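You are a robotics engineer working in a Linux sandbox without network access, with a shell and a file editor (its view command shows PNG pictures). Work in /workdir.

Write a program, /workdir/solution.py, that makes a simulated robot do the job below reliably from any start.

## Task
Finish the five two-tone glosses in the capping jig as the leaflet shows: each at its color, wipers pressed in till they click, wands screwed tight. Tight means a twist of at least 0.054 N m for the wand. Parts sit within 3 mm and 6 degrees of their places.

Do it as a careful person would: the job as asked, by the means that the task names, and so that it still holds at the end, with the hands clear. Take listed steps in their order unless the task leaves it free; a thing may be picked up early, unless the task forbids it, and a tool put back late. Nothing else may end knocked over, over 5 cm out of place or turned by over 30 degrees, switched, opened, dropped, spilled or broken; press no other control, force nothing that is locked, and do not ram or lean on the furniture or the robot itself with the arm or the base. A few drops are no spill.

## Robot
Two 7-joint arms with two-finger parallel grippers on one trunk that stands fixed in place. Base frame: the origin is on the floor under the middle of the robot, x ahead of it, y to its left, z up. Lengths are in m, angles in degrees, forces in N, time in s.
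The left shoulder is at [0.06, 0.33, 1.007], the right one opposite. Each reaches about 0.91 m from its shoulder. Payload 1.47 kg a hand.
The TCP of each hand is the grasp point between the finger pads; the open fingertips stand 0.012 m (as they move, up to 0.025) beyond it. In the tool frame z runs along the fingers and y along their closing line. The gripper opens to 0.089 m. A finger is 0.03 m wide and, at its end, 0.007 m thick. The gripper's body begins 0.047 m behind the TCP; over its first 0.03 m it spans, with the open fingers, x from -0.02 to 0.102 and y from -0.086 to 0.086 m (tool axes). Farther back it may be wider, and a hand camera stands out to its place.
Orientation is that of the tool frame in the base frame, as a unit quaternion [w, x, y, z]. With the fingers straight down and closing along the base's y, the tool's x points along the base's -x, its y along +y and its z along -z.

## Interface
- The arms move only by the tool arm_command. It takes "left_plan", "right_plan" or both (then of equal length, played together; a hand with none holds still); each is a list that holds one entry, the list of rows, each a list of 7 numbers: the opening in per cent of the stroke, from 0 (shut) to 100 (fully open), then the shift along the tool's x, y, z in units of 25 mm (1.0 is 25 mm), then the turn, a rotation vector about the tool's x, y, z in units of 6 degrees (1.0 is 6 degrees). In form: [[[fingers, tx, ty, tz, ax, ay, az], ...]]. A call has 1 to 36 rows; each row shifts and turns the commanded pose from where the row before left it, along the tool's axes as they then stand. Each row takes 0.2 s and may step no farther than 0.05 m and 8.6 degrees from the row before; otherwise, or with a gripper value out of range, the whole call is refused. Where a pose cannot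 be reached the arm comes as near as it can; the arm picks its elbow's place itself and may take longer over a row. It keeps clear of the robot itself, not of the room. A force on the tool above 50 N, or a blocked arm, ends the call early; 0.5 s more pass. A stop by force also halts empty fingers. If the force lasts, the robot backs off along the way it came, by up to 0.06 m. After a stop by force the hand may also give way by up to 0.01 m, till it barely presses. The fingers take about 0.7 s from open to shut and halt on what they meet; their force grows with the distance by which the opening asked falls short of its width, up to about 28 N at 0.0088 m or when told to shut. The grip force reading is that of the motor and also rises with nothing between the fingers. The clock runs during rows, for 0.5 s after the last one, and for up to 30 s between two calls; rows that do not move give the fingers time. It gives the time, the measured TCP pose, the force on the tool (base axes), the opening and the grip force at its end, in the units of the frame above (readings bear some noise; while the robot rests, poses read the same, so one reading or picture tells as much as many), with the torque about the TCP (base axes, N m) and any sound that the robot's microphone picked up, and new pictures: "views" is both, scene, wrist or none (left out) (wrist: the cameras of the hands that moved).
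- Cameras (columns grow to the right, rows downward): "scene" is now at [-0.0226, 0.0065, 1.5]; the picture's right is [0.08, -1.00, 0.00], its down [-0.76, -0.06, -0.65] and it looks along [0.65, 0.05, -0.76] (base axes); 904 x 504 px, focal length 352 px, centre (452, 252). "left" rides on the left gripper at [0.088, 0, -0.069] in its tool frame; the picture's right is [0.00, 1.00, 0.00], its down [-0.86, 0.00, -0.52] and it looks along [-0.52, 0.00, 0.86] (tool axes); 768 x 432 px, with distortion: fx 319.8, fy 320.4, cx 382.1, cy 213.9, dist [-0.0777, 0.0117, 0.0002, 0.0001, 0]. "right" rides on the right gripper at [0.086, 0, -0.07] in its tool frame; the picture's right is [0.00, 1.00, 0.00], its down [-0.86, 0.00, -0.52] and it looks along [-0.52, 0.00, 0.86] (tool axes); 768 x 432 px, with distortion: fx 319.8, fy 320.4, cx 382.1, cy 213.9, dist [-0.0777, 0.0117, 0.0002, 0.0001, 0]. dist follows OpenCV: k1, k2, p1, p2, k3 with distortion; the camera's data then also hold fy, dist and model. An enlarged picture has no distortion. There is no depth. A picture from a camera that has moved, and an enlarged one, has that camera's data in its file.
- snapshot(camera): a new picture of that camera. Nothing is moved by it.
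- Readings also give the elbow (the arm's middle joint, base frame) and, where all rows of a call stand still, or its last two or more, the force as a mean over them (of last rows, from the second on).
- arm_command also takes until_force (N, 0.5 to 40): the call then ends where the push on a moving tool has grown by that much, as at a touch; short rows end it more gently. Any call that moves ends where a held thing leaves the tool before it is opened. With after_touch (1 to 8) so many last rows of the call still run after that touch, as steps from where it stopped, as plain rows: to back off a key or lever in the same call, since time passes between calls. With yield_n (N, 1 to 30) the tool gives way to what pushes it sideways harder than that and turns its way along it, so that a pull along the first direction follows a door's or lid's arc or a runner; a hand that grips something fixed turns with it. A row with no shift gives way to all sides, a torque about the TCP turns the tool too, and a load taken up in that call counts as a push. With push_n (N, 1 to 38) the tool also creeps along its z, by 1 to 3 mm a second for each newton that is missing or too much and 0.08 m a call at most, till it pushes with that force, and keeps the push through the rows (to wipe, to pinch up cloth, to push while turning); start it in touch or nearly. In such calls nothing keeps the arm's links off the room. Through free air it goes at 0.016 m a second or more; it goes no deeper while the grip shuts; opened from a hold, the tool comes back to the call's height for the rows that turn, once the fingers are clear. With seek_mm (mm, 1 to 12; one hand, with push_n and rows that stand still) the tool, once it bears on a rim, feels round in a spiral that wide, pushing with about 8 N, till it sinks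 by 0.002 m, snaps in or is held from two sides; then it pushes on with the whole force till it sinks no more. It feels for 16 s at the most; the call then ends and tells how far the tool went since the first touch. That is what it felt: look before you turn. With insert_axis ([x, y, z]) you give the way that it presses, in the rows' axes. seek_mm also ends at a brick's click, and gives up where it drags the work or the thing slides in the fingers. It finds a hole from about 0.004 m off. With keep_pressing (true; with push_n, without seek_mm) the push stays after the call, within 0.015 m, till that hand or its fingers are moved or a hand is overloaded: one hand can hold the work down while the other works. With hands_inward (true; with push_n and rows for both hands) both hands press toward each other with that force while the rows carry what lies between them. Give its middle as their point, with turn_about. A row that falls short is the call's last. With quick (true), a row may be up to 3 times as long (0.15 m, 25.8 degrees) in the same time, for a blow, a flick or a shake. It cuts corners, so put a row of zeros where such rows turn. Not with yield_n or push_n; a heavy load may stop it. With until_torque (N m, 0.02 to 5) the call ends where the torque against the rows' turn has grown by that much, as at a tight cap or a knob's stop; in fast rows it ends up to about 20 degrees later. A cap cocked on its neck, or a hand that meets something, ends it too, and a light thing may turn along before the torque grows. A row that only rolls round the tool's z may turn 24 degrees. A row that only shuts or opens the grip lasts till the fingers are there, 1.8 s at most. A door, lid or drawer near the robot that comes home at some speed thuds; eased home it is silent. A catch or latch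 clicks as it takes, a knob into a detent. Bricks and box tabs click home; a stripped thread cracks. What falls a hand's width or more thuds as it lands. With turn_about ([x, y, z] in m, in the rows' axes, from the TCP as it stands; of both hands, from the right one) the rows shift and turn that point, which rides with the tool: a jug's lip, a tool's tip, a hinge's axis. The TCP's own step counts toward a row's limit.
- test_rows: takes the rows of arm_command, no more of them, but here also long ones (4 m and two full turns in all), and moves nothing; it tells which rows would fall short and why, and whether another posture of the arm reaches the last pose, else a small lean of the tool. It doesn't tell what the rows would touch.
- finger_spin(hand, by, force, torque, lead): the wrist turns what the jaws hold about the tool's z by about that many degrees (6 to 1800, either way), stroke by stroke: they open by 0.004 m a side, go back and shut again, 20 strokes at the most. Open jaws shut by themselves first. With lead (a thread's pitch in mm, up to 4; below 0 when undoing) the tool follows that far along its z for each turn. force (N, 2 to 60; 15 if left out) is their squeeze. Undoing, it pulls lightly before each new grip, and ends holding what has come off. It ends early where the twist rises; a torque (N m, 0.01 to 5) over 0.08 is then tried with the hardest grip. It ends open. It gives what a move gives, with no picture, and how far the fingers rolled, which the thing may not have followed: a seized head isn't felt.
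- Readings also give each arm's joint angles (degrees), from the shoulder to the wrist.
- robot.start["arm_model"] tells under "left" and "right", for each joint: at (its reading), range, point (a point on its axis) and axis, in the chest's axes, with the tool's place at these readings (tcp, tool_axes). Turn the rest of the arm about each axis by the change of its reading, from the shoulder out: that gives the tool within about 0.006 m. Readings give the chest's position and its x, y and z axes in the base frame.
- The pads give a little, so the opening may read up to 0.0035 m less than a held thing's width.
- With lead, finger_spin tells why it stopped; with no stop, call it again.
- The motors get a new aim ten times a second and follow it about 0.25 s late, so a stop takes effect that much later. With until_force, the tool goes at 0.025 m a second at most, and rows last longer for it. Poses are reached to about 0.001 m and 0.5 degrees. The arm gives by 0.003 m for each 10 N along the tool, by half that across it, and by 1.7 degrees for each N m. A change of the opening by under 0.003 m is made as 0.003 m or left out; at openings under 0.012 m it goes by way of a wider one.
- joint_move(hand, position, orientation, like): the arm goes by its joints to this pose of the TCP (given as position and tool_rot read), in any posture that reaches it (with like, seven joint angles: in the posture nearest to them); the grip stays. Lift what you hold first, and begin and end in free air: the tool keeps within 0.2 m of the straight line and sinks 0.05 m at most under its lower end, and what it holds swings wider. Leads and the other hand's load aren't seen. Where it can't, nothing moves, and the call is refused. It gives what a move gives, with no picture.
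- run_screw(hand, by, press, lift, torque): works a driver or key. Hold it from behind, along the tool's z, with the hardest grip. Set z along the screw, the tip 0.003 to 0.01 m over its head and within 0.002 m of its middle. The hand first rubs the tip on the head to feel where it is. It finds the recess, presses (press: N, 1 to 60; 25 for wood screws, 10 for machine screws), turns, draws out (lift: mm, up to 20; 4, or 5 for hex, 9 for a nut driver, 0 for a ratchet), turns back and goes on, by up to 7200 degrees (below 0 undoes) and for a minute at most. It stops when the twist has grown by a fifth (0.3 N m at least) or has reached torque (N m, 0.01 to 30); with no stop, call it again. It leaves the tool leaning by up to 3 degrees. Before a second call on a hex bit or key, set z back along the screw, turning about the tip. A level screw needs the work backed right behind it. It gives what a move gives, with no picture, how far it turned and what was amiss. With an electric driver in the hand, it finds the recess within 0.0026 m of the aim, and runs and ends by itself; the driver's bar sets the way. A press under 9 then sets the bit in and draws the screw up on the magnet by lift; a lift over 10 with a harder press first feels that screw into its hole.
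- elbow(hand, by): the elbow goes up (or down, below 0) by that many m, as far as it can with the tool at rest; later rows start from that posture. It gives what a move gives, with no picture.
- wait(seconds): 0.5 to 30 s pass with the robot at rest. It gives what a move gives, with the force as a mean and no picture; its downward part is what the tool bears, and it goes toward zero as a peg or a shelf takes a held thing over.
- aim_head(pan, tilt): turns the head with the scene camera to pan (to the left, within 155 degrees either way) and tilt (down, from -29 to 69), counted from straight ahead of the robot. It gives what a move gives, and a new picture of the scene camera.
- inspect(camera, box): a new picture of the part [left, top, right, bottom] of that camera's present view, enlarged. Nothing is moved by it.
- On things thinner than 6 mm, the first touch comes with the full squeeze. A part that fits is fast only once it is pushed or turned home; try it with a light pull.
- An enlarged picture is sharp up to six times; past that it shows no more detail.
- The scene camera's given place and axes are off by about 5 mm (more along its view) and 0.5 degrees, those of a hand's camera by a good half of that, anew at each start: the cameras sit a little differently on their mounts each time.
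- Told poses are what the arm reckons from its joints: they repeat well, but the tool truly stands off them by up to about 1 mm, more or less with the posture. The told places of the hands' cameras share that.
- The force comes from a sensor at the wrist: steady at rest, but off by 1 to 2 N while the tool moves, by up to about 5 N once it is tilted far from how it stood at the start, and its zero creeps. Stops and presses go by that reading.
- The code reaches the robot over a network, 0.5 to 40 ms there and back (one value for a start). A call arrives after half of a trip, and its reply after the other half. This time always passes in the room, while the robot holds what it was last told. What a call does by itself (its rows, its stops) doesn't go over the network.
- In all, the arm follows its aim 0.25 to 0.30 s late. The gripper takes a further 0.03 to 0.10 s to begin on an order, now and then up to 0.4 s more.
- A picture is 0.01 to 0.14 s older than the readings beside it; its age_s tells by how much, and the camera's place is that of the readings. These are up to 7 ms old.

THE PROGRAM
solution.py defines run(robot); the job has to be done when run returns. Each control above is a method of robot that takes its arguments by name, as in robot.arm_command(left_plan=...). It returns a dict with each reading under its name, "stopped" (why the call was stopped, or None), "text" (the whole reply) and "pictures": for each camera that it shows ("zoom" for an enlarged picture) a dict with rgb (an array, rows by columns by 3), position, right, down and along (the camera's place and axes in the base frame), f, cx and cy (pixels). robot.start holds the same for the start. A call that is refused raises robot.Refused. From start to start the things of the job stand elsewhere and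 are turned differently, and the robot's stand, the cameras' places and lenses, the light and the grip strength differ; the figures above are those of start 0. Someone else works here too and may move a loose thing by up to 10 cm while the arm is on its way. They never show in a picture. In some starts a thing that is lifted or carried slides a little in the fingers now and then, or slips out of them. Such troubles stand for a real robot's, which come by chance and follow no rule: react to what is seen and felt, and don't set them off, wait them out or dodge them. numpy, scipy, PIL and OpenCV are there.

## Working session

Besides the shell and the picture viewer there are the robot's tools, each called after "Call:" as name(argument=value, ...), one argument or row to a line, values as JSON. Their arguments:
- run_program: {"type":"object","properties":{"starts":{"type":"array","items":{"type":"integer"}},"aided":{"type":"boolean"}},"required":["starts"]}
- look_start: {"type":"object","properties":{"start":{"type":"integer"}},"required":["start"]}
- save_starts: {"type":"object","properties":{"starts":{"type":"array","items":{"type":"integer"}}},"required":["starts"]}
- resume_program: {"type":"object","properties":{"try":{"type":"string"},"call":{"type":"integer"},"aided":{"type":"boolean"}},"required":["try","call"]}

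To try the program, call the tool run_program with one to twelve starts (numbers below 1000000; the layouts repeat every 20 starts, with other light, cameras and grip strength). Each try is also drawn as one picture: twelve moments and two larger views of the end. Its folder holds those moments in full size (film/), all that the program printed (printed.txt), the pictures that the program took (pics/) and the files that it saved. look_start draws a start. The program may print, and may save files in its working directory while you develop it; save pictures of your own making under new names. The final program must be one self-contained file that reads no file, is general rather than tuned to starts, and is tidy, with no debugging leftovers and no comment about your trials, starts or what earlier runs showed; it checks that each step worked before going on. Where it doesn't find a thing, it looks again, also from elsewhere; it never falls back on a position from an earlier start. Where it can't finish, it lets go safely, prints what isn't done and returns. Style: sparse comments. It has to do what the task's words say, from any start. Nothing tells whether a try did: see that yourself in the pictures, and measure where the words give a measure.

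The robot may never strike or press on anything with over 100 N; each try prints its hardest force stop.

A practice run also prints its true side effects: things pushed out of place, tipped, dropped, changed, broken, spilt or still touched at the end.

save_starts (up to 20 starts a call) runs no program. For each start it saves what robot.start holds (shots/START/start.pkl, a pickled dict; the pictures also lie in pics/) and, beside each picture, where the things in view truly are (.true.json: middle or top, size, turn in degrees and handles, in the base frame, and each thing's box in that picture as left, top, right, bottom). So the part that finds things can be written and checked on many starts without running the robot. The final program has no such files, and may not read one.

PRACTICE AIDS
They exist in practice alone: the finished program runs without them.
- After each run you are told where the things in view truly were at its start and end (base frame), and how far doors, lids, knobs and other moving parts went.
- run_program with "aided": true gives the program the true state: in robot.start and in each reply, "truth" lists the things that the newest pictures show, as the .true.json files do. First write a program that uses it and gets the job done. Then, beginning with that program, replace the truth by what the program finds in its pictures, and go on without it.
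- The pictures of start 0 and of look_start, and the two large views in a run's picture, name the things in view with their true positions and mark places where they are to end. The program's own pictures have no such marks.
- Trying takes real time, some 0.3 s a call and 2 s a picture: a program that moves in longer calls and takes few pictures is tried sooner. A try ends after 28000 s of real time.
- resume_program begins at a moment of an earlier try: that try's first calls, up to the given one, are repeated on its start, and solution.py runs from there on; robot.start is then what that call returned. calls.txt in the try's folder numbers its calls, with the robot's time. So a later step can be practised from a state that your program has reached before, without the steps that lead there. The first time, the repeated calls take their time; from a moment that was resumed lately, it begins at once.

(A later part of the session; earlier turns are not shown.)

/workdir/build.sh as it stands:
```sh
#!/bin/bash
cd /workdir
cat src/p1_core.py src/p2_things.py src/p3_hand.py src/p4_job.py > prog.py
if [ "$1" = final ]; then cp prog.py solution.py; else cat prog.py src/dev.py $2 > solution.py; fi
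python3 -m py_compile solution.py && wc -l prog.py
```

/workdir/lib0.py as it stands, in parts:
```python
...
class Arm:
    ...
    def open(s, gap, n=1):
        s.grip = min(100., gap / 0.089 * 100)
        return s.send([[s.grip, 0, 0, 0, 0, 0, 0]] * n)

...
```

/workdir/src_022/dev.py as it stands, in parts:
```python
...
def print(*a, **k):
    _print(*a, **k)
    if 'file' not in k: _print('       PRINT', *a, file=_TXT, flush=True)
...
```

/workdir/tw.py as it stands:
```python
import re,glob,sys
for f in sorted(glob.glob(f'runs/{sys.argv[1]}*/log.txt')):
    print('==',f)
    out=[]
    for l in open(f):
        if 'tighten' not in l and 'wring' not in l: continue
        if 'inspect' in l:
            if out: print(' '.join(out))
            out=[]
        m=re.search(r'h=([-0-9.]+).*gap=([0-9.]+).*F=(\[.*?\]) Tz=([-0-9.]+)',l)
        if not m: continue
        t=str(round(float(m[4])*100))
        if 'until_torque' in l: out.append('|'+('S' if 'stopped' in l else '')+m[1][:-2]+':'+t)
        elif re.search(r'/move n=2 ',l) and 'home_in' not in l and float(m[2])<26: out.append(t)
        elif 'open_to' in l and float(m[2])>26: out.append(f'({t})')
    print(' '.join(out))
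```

```bash
cd /workdir && cp final_022.py solution.py && python3 tw.py 023
```

```text
== runs/023_start22013/log.txt
|-22:-3 (-3) |-22:-2 (-3) |-22:-1 (-2) |-22:-4 (-3) |S-16:-4 (-3) -5 -6 -5 -5 -6 -5 -5 -7 -7 -5 -6 (-6) |S-19:-3 (-5) -7 -8 2 3 1 2 3 1 4 2 3 3 3 2 2 5 18 (-7) (-2)
|-71:2 (2) |S-27:0 (0) 2 1 0 0 2 2 2 2 1 3 4 3 2 (3) |-71:4 (4) |S-39:1 (3) 3 1 4 4 4 4 4 5 4 3 5 (3) |S-34:-1 (2) 2 3 3 3 3 3 3 4 2 3 4 (2) |S-29:1 (2) 2 2 3 3 2 3 4 2 3 4 2 (2) |-71:4 (3) |-71:0 (3) |S-21:-11 (0) -1 -2 -2 6 6 9 8 10 10 9 9 10 9 9 10 11 9 11 9 9 18 (-1)
|S-14:-3 (-2) -1 -1 -1 -1 -1 0 0 -1 -1 0 0 (-1) |S-39:0 (0) -4 -4 -3 -2 -3 -4 -4 -4 -3 -3 -4 (-3) |S-34:1 (0) 0 1 2 2 2 2 2 3 2 2 2 (0) |S10:-5 (-4) -4 -4 -3 -3 -2 -2 -2 -3 -1 -2 -2 (-2) |S-25:-1 (1) 1 0 1 1 2 2 0 2 2 2 2 (1) |-68:3 (2) |S-15:-4 (-1) -1 -1 0 1 0 1 0 0 1 0 0 (0) |S-31:1 (1) 2 3 2 2 1 1 1 1 2 2 2 (2) |S-5:-3 (-3) -2 -2 -1 -1 -2 0 -1 0 -1 0 1 -1 (-2) |-67:4 (4) |S-24:1 (0) 0 1 1 1 1 1 3 2 2 1 1 (0) |-67:2 (2) |S-37:1 (2) 2 5 7 6 7 7 8 10 9 9 9 11 10 12 11 11 12 12 12 13 13 13 11 13 13 13 12 13 13 14 (3)
|-64:3 (1) |-64:3 (1) |-64:1 (1) |-64:2 (1) |-64:1 (1) |S-22:-2 (0) 0 0 0 1 0 1 0 1 1 0 1 (0) |S-50:-5 (0) -3 -3 -2 2 5 5 5 5 6 5 6 7 6 6 6 7 7 7 8 7 7 8 8 8 7 7 8 7 7 17 (-2)
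|-60:-1 (-1) |-60:0 (0) |-60:-1 (0) |-60:1 (0) |-60:1 (0) |S-45:-6 (0) -3 -2 -2 0 4 6 5 6 6 6 6 6 7 7 6 7 7 6 7 8 8 7 7 8 7 7 7 7 7 7 8 12 (-2)
== runs/023_start23019/log.txt
|-25:3 (2) |-25:2 (2) |S-4:1 (2) 1 1 2 2 1 2 2 1 2 1 2 (1) |S6:0 (1) 1 1 2 2 2 1 3 3 3 3 3 (2) |-25:1 (2) |S-14:1 (1) 1 1 2 2 2 2 2 2 2 2 2 (2) |S27:1 (1) 1 2 7 7 7 7 7 8 8 8 8 8 9 9 8 8 9 9 9 9 10 9 10 11 11 11 11 12 11 11 11 11 11 10 12 20 (2)
|S10:1 (2) 1 2 4 2 4 3 4 3 4 3 4 (3) |S27:2 (2) 2 3 2 2 3 3 2 1 2 1 1 (2) |-22:4 (4) |S55:1 (1) 1 2 2 2 2 2 3 3 3 3 2 (1) |S13:3 (3) 2 3 3 3 3 2 3 3 3 4 3 (2) |S4:2 (3) 2 2 2 2 3 3 3 2 2 3 2 (1) |S6:-2 (1) 3 3 2 3 3 3 3 2 3 4 4 (2) |S6:1 (2) 2 3 2 3 3 2 4 2 3 2 3 (1) |S5:2 (3) 4 4 3 3 4 3 3 2 3 3 3 (0) |S17:1 (3) 2 3 6 6 7 9 9 9 9 10 10 11 10 10 10 10 11 11 12 11 8 13 13 14 14 13 13 13 14 14 13 14 13 17 (2) (-2)
|-71:-5 (-4) |-71:-3 (-5) |-71:-2 (-2) |-71:-2 (-3) |-71:-3 (-2) |S-65:-3 (-2) 2 3 11 10 10 12 11 10 10 11 11 12 13 12 12 13 13 21 (2)
|-67:-4 (-2) |-67:-2 (-1) |-67:-2 (-4) |-68:-2 (-2) |-67:-2 (-1) |S-47:-3 (-1) -2 0 1 5 6 7 7 6 6 5 7 6 8 8 7 8 8 7 6 8 8 8 8 9 9 10 10 10 9 10 9 10 9 22 (-1)
|-64:-3 (-2) |-64:-2 (-3) |-64:-3 (-3) |-64:-3 (-3) |-64:-4 (-3) |S-48:-6 (-1) 0 2 6 6 6 5 7 7 8 8 8 7 7 8 8 7 7 8 10 8 9 9 8 8 9 9 9 9 10 8 9 8 8 13 (-1)
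```

```bash
cd /workdir && python3 - <<'E'
for d in ['runs/021_start10009']:
    L=[l.split() for l in open(d+'/calls.txt')]
    idx=[i for i,l in enumerate(L) if l[3] in('inspect','snapshot')]
    for a,b in zip(idx[-5:],idx[-4:]+[len(L)]):
        print(L[a][0], [round(float(L[i][1])-float(L[i-1][1]),1) for i in range(a+1,b)])
E
cat t_ramp.py; cat t_yaw.py; ls runs/021_start10009/pics | tail -12
```

```text
321 [2.7, 1.0, 2.1, 1.0, 4.7, 1.0, 4.3, 1.0, 6.8, 1.3, 4.4, 1.1, 4.4, 0.9, 4.4, 1.2, 3.5, 1.0, 1.0, 0.9, 1.0, 0.9, 1.0, 1.0, 0.9, 1.0, 0.9, 1.0, 0.9, 1.0, 0.9, 1.0, 1.5, 1.3, 2.6]
357 [2.7, 1.1, 2.2, 0.9, 4.8, 0.9, 4.4, 1.0, 7.5, 1.4, 4.3, 1.0, 5.2, 0.9, 4.4, 0.9, 4.0, 0.9, 1.0, 0.9, 1.0, 1.0, 0.9, 1.0, 0.9, 1.0, 0.9, 1.0, 1.0, 0.9, 1.0, 0.9, 1.0, 1.0, 0.9, 1.0, 0.9, 1.0, 0.9, 1.0, 0.9, 1.0, 1.0, 0.9, 1.0, 0.9, 1.0, 0.9, 1.0, 1.4, 2.7]
409 [2.8, 0.9, 2.2, 0.9, 4.8, 1.0, 4.3, 1.2, 4.3, 1.0, 4.4, 0.9, 5.3, 0.9, 4.4, 1.4, 5.4, 0.9, 1.0, 0.9, 1.0, 1.0, 0.9, 1.0, 0.9, 1.0, 0.9, 1.0, 0.9, 1.0, 0.9, 1.0, 1.0, 0.9, 1.0, 0.9, 1.0, 1.0, 0.9, 1.0, 0.9, 1.0, 0.9, 1.0, 0.9, 1.0, 1.0, 0.9, 1.0, 1.0, 0.9, 1.0, 0.9, 1.0, 0.9, 1.4, 2.7]
467 [2.7, 1.2, 2.1, 1.0, 5.9, 1.0, 4.3, 1.0, 5.2, 0.9, 4.4, 1.0, 4.7, 1.4, 4.3, 1.0, 3.5, 1.0, 0.9, 1.0, 0.9, 1.0, 0.9, 1.0, 0.9, 1.0, 1.0, 0.9, 1.0, 0.9, 1.0, 1.0, 0.9, 1.0, 0.9, 1.0, 0.9, 1.0, 1.0, 0.9, 1.0, 0.9, 1.0, 0.9, 1.0, 1.0, 0.9, 1.0, 0.9, 1.4, 2.7]
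519 [2.7, 1.1, 2.2, 1.0, 4.3, 1.0, 4.3, 1.0, 4.3, 1.0, 4.4, 0.9, 4.8, 0.9, 4.4, 1.2, 4.2, 0.9, 1.0, 1.0, 0.9, 1.0, 0.9, 1.0, 0.9, 1.0, 0.9, 1.0, 0.9, 1.0, 1.0, 0.9, 1.0, 0.9, 1.0, 1.0, 0.9, 1.0, 0.9, 1.0, 1.0, 0.9, 1.0, 0.9, 1.0, 0.9, 1.0, 0.9, 1.0, 1.0, 0.9, 1.0, 2.1, 1.0, 4.1]
import re,glob,numpy as np
rows=[];peaks=[]
for f in glob.glob('runs/020*/log.txt'):
    L=[l for l in open(f) if 'Tz=' in l and 'tighten' in l]
    seq=[]
    for i,l in enumerate(L):
        tz=float(re.search(r'Tz=(\S+)',l).group(1))
        if 'wring' in l: seq.append(tz)
        elif seq:
            s=np.array(seq)-tz
            if s[-1]>0.06:
                peaks.append((round(s[-1],2), round(s[-1]-s[-2],2), len(s)))
                if s[-1]-s[-2]>0.05: rows.append(s[::-1][:-3])
            seq=[]
for k in range(26):
    v=[r[k] for r in rows if len(r)>k]
    if v: print(k,len(v),f'{np.mean(v):.3f} {np.std(v):.3f} max {np.max(v):.2f}')
print(len(peaks),sorted(peaks)[:30], sorted(peaks)[-10:])
import pickle,sys,glob,numpy as np
for r in sorted(glob.glob(f'runs/{sys.argv[1]}*')):
    L=pickle.load(open(r+'/log.pkl','rb'))
    seq={}
    for e in L:
        for t in e['truth'] or []:
            if t['name']=='wand' and t['centre'][2]>0.82 and t['centre'][2]<0.833:
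                k=round(t['centre'][1],2)
                v=(t['yaw'],t['centre'][2])
                if not seq.get(k) or seq[k][-1]!=v: seq.setdefault(k,[]).append(v)
    print(r)
    for k in sorted(seq): print('  ',k,seq[k], 'turned',(seq[k][0][0]-seq[k][-1][0])%360+360)
355_zoom.json
355_zoom.png
365_zoom.json
365_zoom.png
403_zoom.json
403_zoom.png
457_zoom.json
457_zoom.png
518_zoom.json
518_zoom.png
572_zoom.json
572_zoom.png
```

View /workdir/runs/021_start10009/film.png

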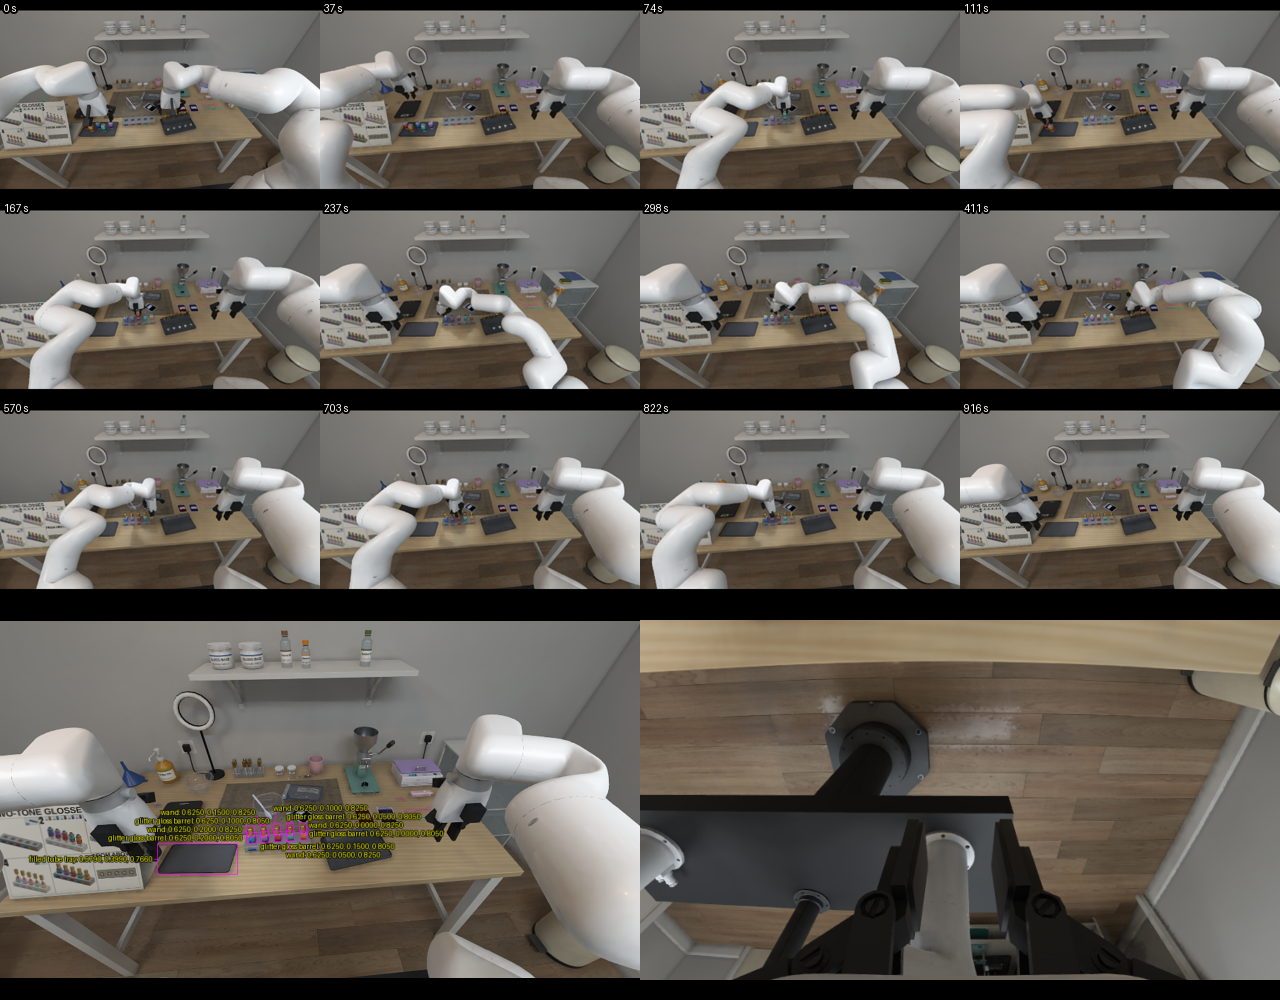

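```bash
cd /workdir && cat > probe.py <<'E'
import numpy as np
from scipy.spatial.transform import Rotation
def run(robot):
    s = robot.start
    name = 'left' if s['left_position'][2] < s['right_position'][2] else 'right'
    w, x, y, z = s[name + '_tool_rot']; R = Rotation.from_quat([x, y, z, w]).as_matrix()
    print(name, s[name + '_position'], s[name + '_finger_gap'], 'lean', np.degrees(np.arccos(-R[2, 2])))
    def send(rows, **k):
        return robot.arm_command(**{name + '_plan': [rows]}, **k)
    still = [send([[36, 0, 0, 0, 0, 0, 0]] * 2)[name + '_wrist_torque'][2] for _ in range(5)]
    zero = np.mean(still)
    print('unloaded', still)
    send([[0, 0, 0, 0, 0, 0, 0]])
    axis = R.T @ np.array([0, 0, -1.0]) * 0.5 / 6
    out = []
    for k in range(50):
        r = send([[0, 0, 0, 0, *map(float, axis)], [0] * 7], turn_about=[0, 0, 0.01])
        out.append(round(r[name + '_wrist_torque'][2] - zero, 3))
        if out[-1] > 0.15: break
    print('twist', out)
    print('released', [send([[36, 0, 0, 0, 0, 0, 0]])[name + '_wrist_torque'][2] for _ in range(4)])
E
cp probe.py solution.py; sed -n '352,357p' runs/021_start10009/calls.txt; sed -n '486,492p' runs/022_start22013/calls.txt
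```

```text
352 575.5 s arm_command
353 576.5 s arm_command
354 578.0 s arm_command
355 579.3 s arm_command
356 581.9 s arm_command
357 581.9 s inspect
486 764.8 s arm_command
487 765.8 s arm_command
488 766.7 s arm_command
489 767.7 s arm_command
490 769.0 s arm_command
491 770.8 s arm_command
492 770.8 s inspect
```

Call:
resume_program(
  try="021_start10009",
  call=354,
  aided=true,
)

```text
start 10009: the program ran to its end; ended at 599 s after 23 calls; force stops 0; side effects: none; picture: runs/024_start10009/film.png
truly, at the start (base frame, m): glitter gloss barrel middle [0.591, 0.398, 0.799], turned -102.0 degrees; glitter gloss barrel middle [0.585, 0.307, 0.799], turned -98.0 degrees; glitter gloss barrel middle [0.597, 0.49, 0.799], turned -94.0 degrees; glitter gloss barrel middle [0.564, 0.354, 0.799], turned -90.0 degrees; glitter gloss barrel middle [0.57, 0.446, 0.799], turned -86.0 degrees; wiper middle [0.52, -0.119, 0.772], turned -80.0 degrees; wand middle [0.599, -0.106, 0.809], turned -80.0 degrees; wiper middle [0.527, -0.165, 0.772], turned -80.0 degrees; wand middle [0.606, -0.151, 0.809], turned -80.0 degrees; wiper middle [0.535, -0.21, 0.772], turned -80.0 degrees; wand middle [0.614, -0.197, 0.809], turned -80.0 degrees; wiper middle [0.543, -0.255, 0.772], turned -80.0 degrees; wand middle [0.622, -0.242, 0.809], turned -80.0 degrees; wiper middle [0.551, -0.301, 0.772], turned -80.0 degrees; wand middle [0.63, -0.287, 0.809], turned -80.0 degrees; wand tray middle [0.58, -0.202, 0.787], turned -80.0 degrees
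truly, at the end (base frame, m): glitter gloss barrel middle [0.625, 0.2, 0.805], turned -90.0 degrees; glitter gloss barrel middle [0.625, 0.15, 0.805], turned -90.0 degrees; glitter gloss barrel middle [0.625, 0.1, 0.805], turned -90.0 degrees; glitter gloss barrel middle [0.625, 0.05, 0.805], turned -90.0 degrees; glitter gloss barrel middle [0.625, 0.0, 0.805], turned -92.0 degrees; wiper middle [0.625, 0.2, 0.835], turned -68.0 degrees; wand middle [0.625, 0.2, 0.829], turned -59.0 degrees; wiper middle [0.625, 0.15, 0.835], turned -66.0 degrees; wand middle [0.625, 0.15, 0.829], turned -58.0 degrees; wiper middle [0.625, 0.1, 0.835], turned -60.0 degrees; wand middle [0.625, 0.1, 0.829], turned -57.0 degrees; wiper middle [0.625, 0.05, 0.835], turned -55.0 degrees; wand middle [0.625, 0.05, 0.829], turned -42.0 degrees; wiper middle [0.625, 0.0, 0.835], turned -50.0 degrees; wand middle [0.625, 0.0, 0.825], turned 124.0 degrees; capping jig middle [0.625, 0.1, 0.777], turned -90.0 degrees
left [0.6255, -0.0006, 0.863] 0.032 lean 0.3622559327169544
unloaded [0.01, 0.01, 0.01, 0.01, 0.01]
twist [np.float64(0.08), np.float64(0.1), np.float64(0.1), np.float64(0.1), np.float64(0.09), np.float64(0.09), np.float64(0.1), np.float64(0.1), np.float64(0.09), np.float64(0.09), np.float64(0.1), np.float64(0.1), np.float64(0.19)]
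released [0.0, 0.0, 0.0, 0.0]
```

Call:
resume_program(
  try="022_start22013",
  call=489,
  aided=true,
)

```text
start 22013: the program ran to its end; ended at 797 s after 31 calls; force stops 0; side effects: none; picture: runs/025_start22013/film.png
truly, at the start (base frame, m): glitter gloss barrel middle [0.705, 0.347, 0.799], turned -95.0 degrees; glitter gloss barrel middle [0.71, 0.255, 0.799], turned -91.0 degrees; glitter gloss barrel middle [0.699, 0.439, 0.799], turned -87.0 degrees; glitter gloss barrel middle [0.683, 0.3, 0.799], turned -83.0 degrees; glitter gloss barrel middle [0.678, 0.391, 0.799], turned -79.0 degrees; wiper middle [0.638, -0.169, 0.772], turned -87.0 degrees; wand middle [0.717, -0.165, 0.809], turned -87.0 degrees; wiper middle [0.64, -0.215, 0.772], turned -87.0 degrees; wand middle [0.72, -0.211, 0.809], turned -87.0 degrees; wiper middle [0.642, -0.261, 0.772], turned -87.0 degrees; wand middle [0.722, -0.257, 0.809], turned -87.0 degrees; wiper middle [0.644, -0.307, 0.772], turned -87.0 degrees; wand middle [0.724, -0.303, 0.809], turned -87.0 degrees; wiper middle [0.646, -0.353, 0.772], turned -87.0 degrees; wand middle [0.726, -0.349, 0.809], turned -87.0 degrees
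truly, at the end (base frame, m): glitter gloss barrel middle [0.726, 0.15, 0.805], turned -90.0 degrees; glitter gloss barrel middle [0.725, 0.1, 0.805], turned -90.0 degrees; glitter gloss barrel middle [0.725, 0.05, 0.805], turned -90.0 degrees; glitter gloss barrel middle [0.725, 0.0, 0.805], turned -91.0 degrees; glitter gloss barrel middle [0.725, -0.05, 0.805], turned -91.0 degrees; wiper middle [0.726, 0.15, 0.835], turned -51.0 degrees; wand middle [0.726, 0.15, 0.829], turned -66.0 degrees; wiper middle [0.725, 0.1, 0.835], turned -73.0 degrees; wand middle [0.725, 0.1, 0.829], turned -65.0 degrees; wiper middle [0.725, 0.05, 0.835], turned -68.0 degrees; wand middle [0.725, 0.05, 0.829], turned -64.0 degrees; wiper middle [0.725, 0.0, 0.835], turned -63.0 degrees; wand middle [0.725, 0.0, 0.825], turned 115.0 degrees; wiper middle [0.725, -0.05, 0.835], turned -61.0 degrees; wand middle [0.725, -0.05, 0.825], turned 116.0 degrees; capping jig middle [0.725, 0.05, 0.777], turned -90.0 degrees
left [0.7197, -0.0016, 0.8634] 0.0317 lean 21.360355946225802
unloaded [-0.01, -0.01, -0.01, -0.01, -0.02]
twist [np.float64(-0.008), np.float64(0.052), np.float64(0.072), np.float64(0.082), np.float64(0.072), np.float64(0.092), np.float64(0.092), np.float64(0.102), np.float64(0.082), np.float64(0.112), np.float64(0.112), np.float64(0.112), np.float64(0.122), np.float64(0.102), np.float64(0.122), np.float64(0.122), np.float64(0.112), np.float64(0.102), np.float64(0.112), np.float64(0.122), np.float64(0.192)]
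released [0.01, 0.0, -0.01, 0.0]
```

```bash
cd /workdir && cp final_022.py solution.py
```

```text
(no output)
```

```bash
cd /workdir && ./build.sh final && md5sum solution.py final_022.py runs/022_start13012/solution.py
```

```text
1053 prog.py
c66ab17f354b4d259c04e7e36d98d5ad  solution.py
c66ab17f354b4d259c04e7e36d98d5ad  final_022.py
c66ab17f354b4d259c04e7e36d98d5ad  runs/022_start13012/solution.py
```

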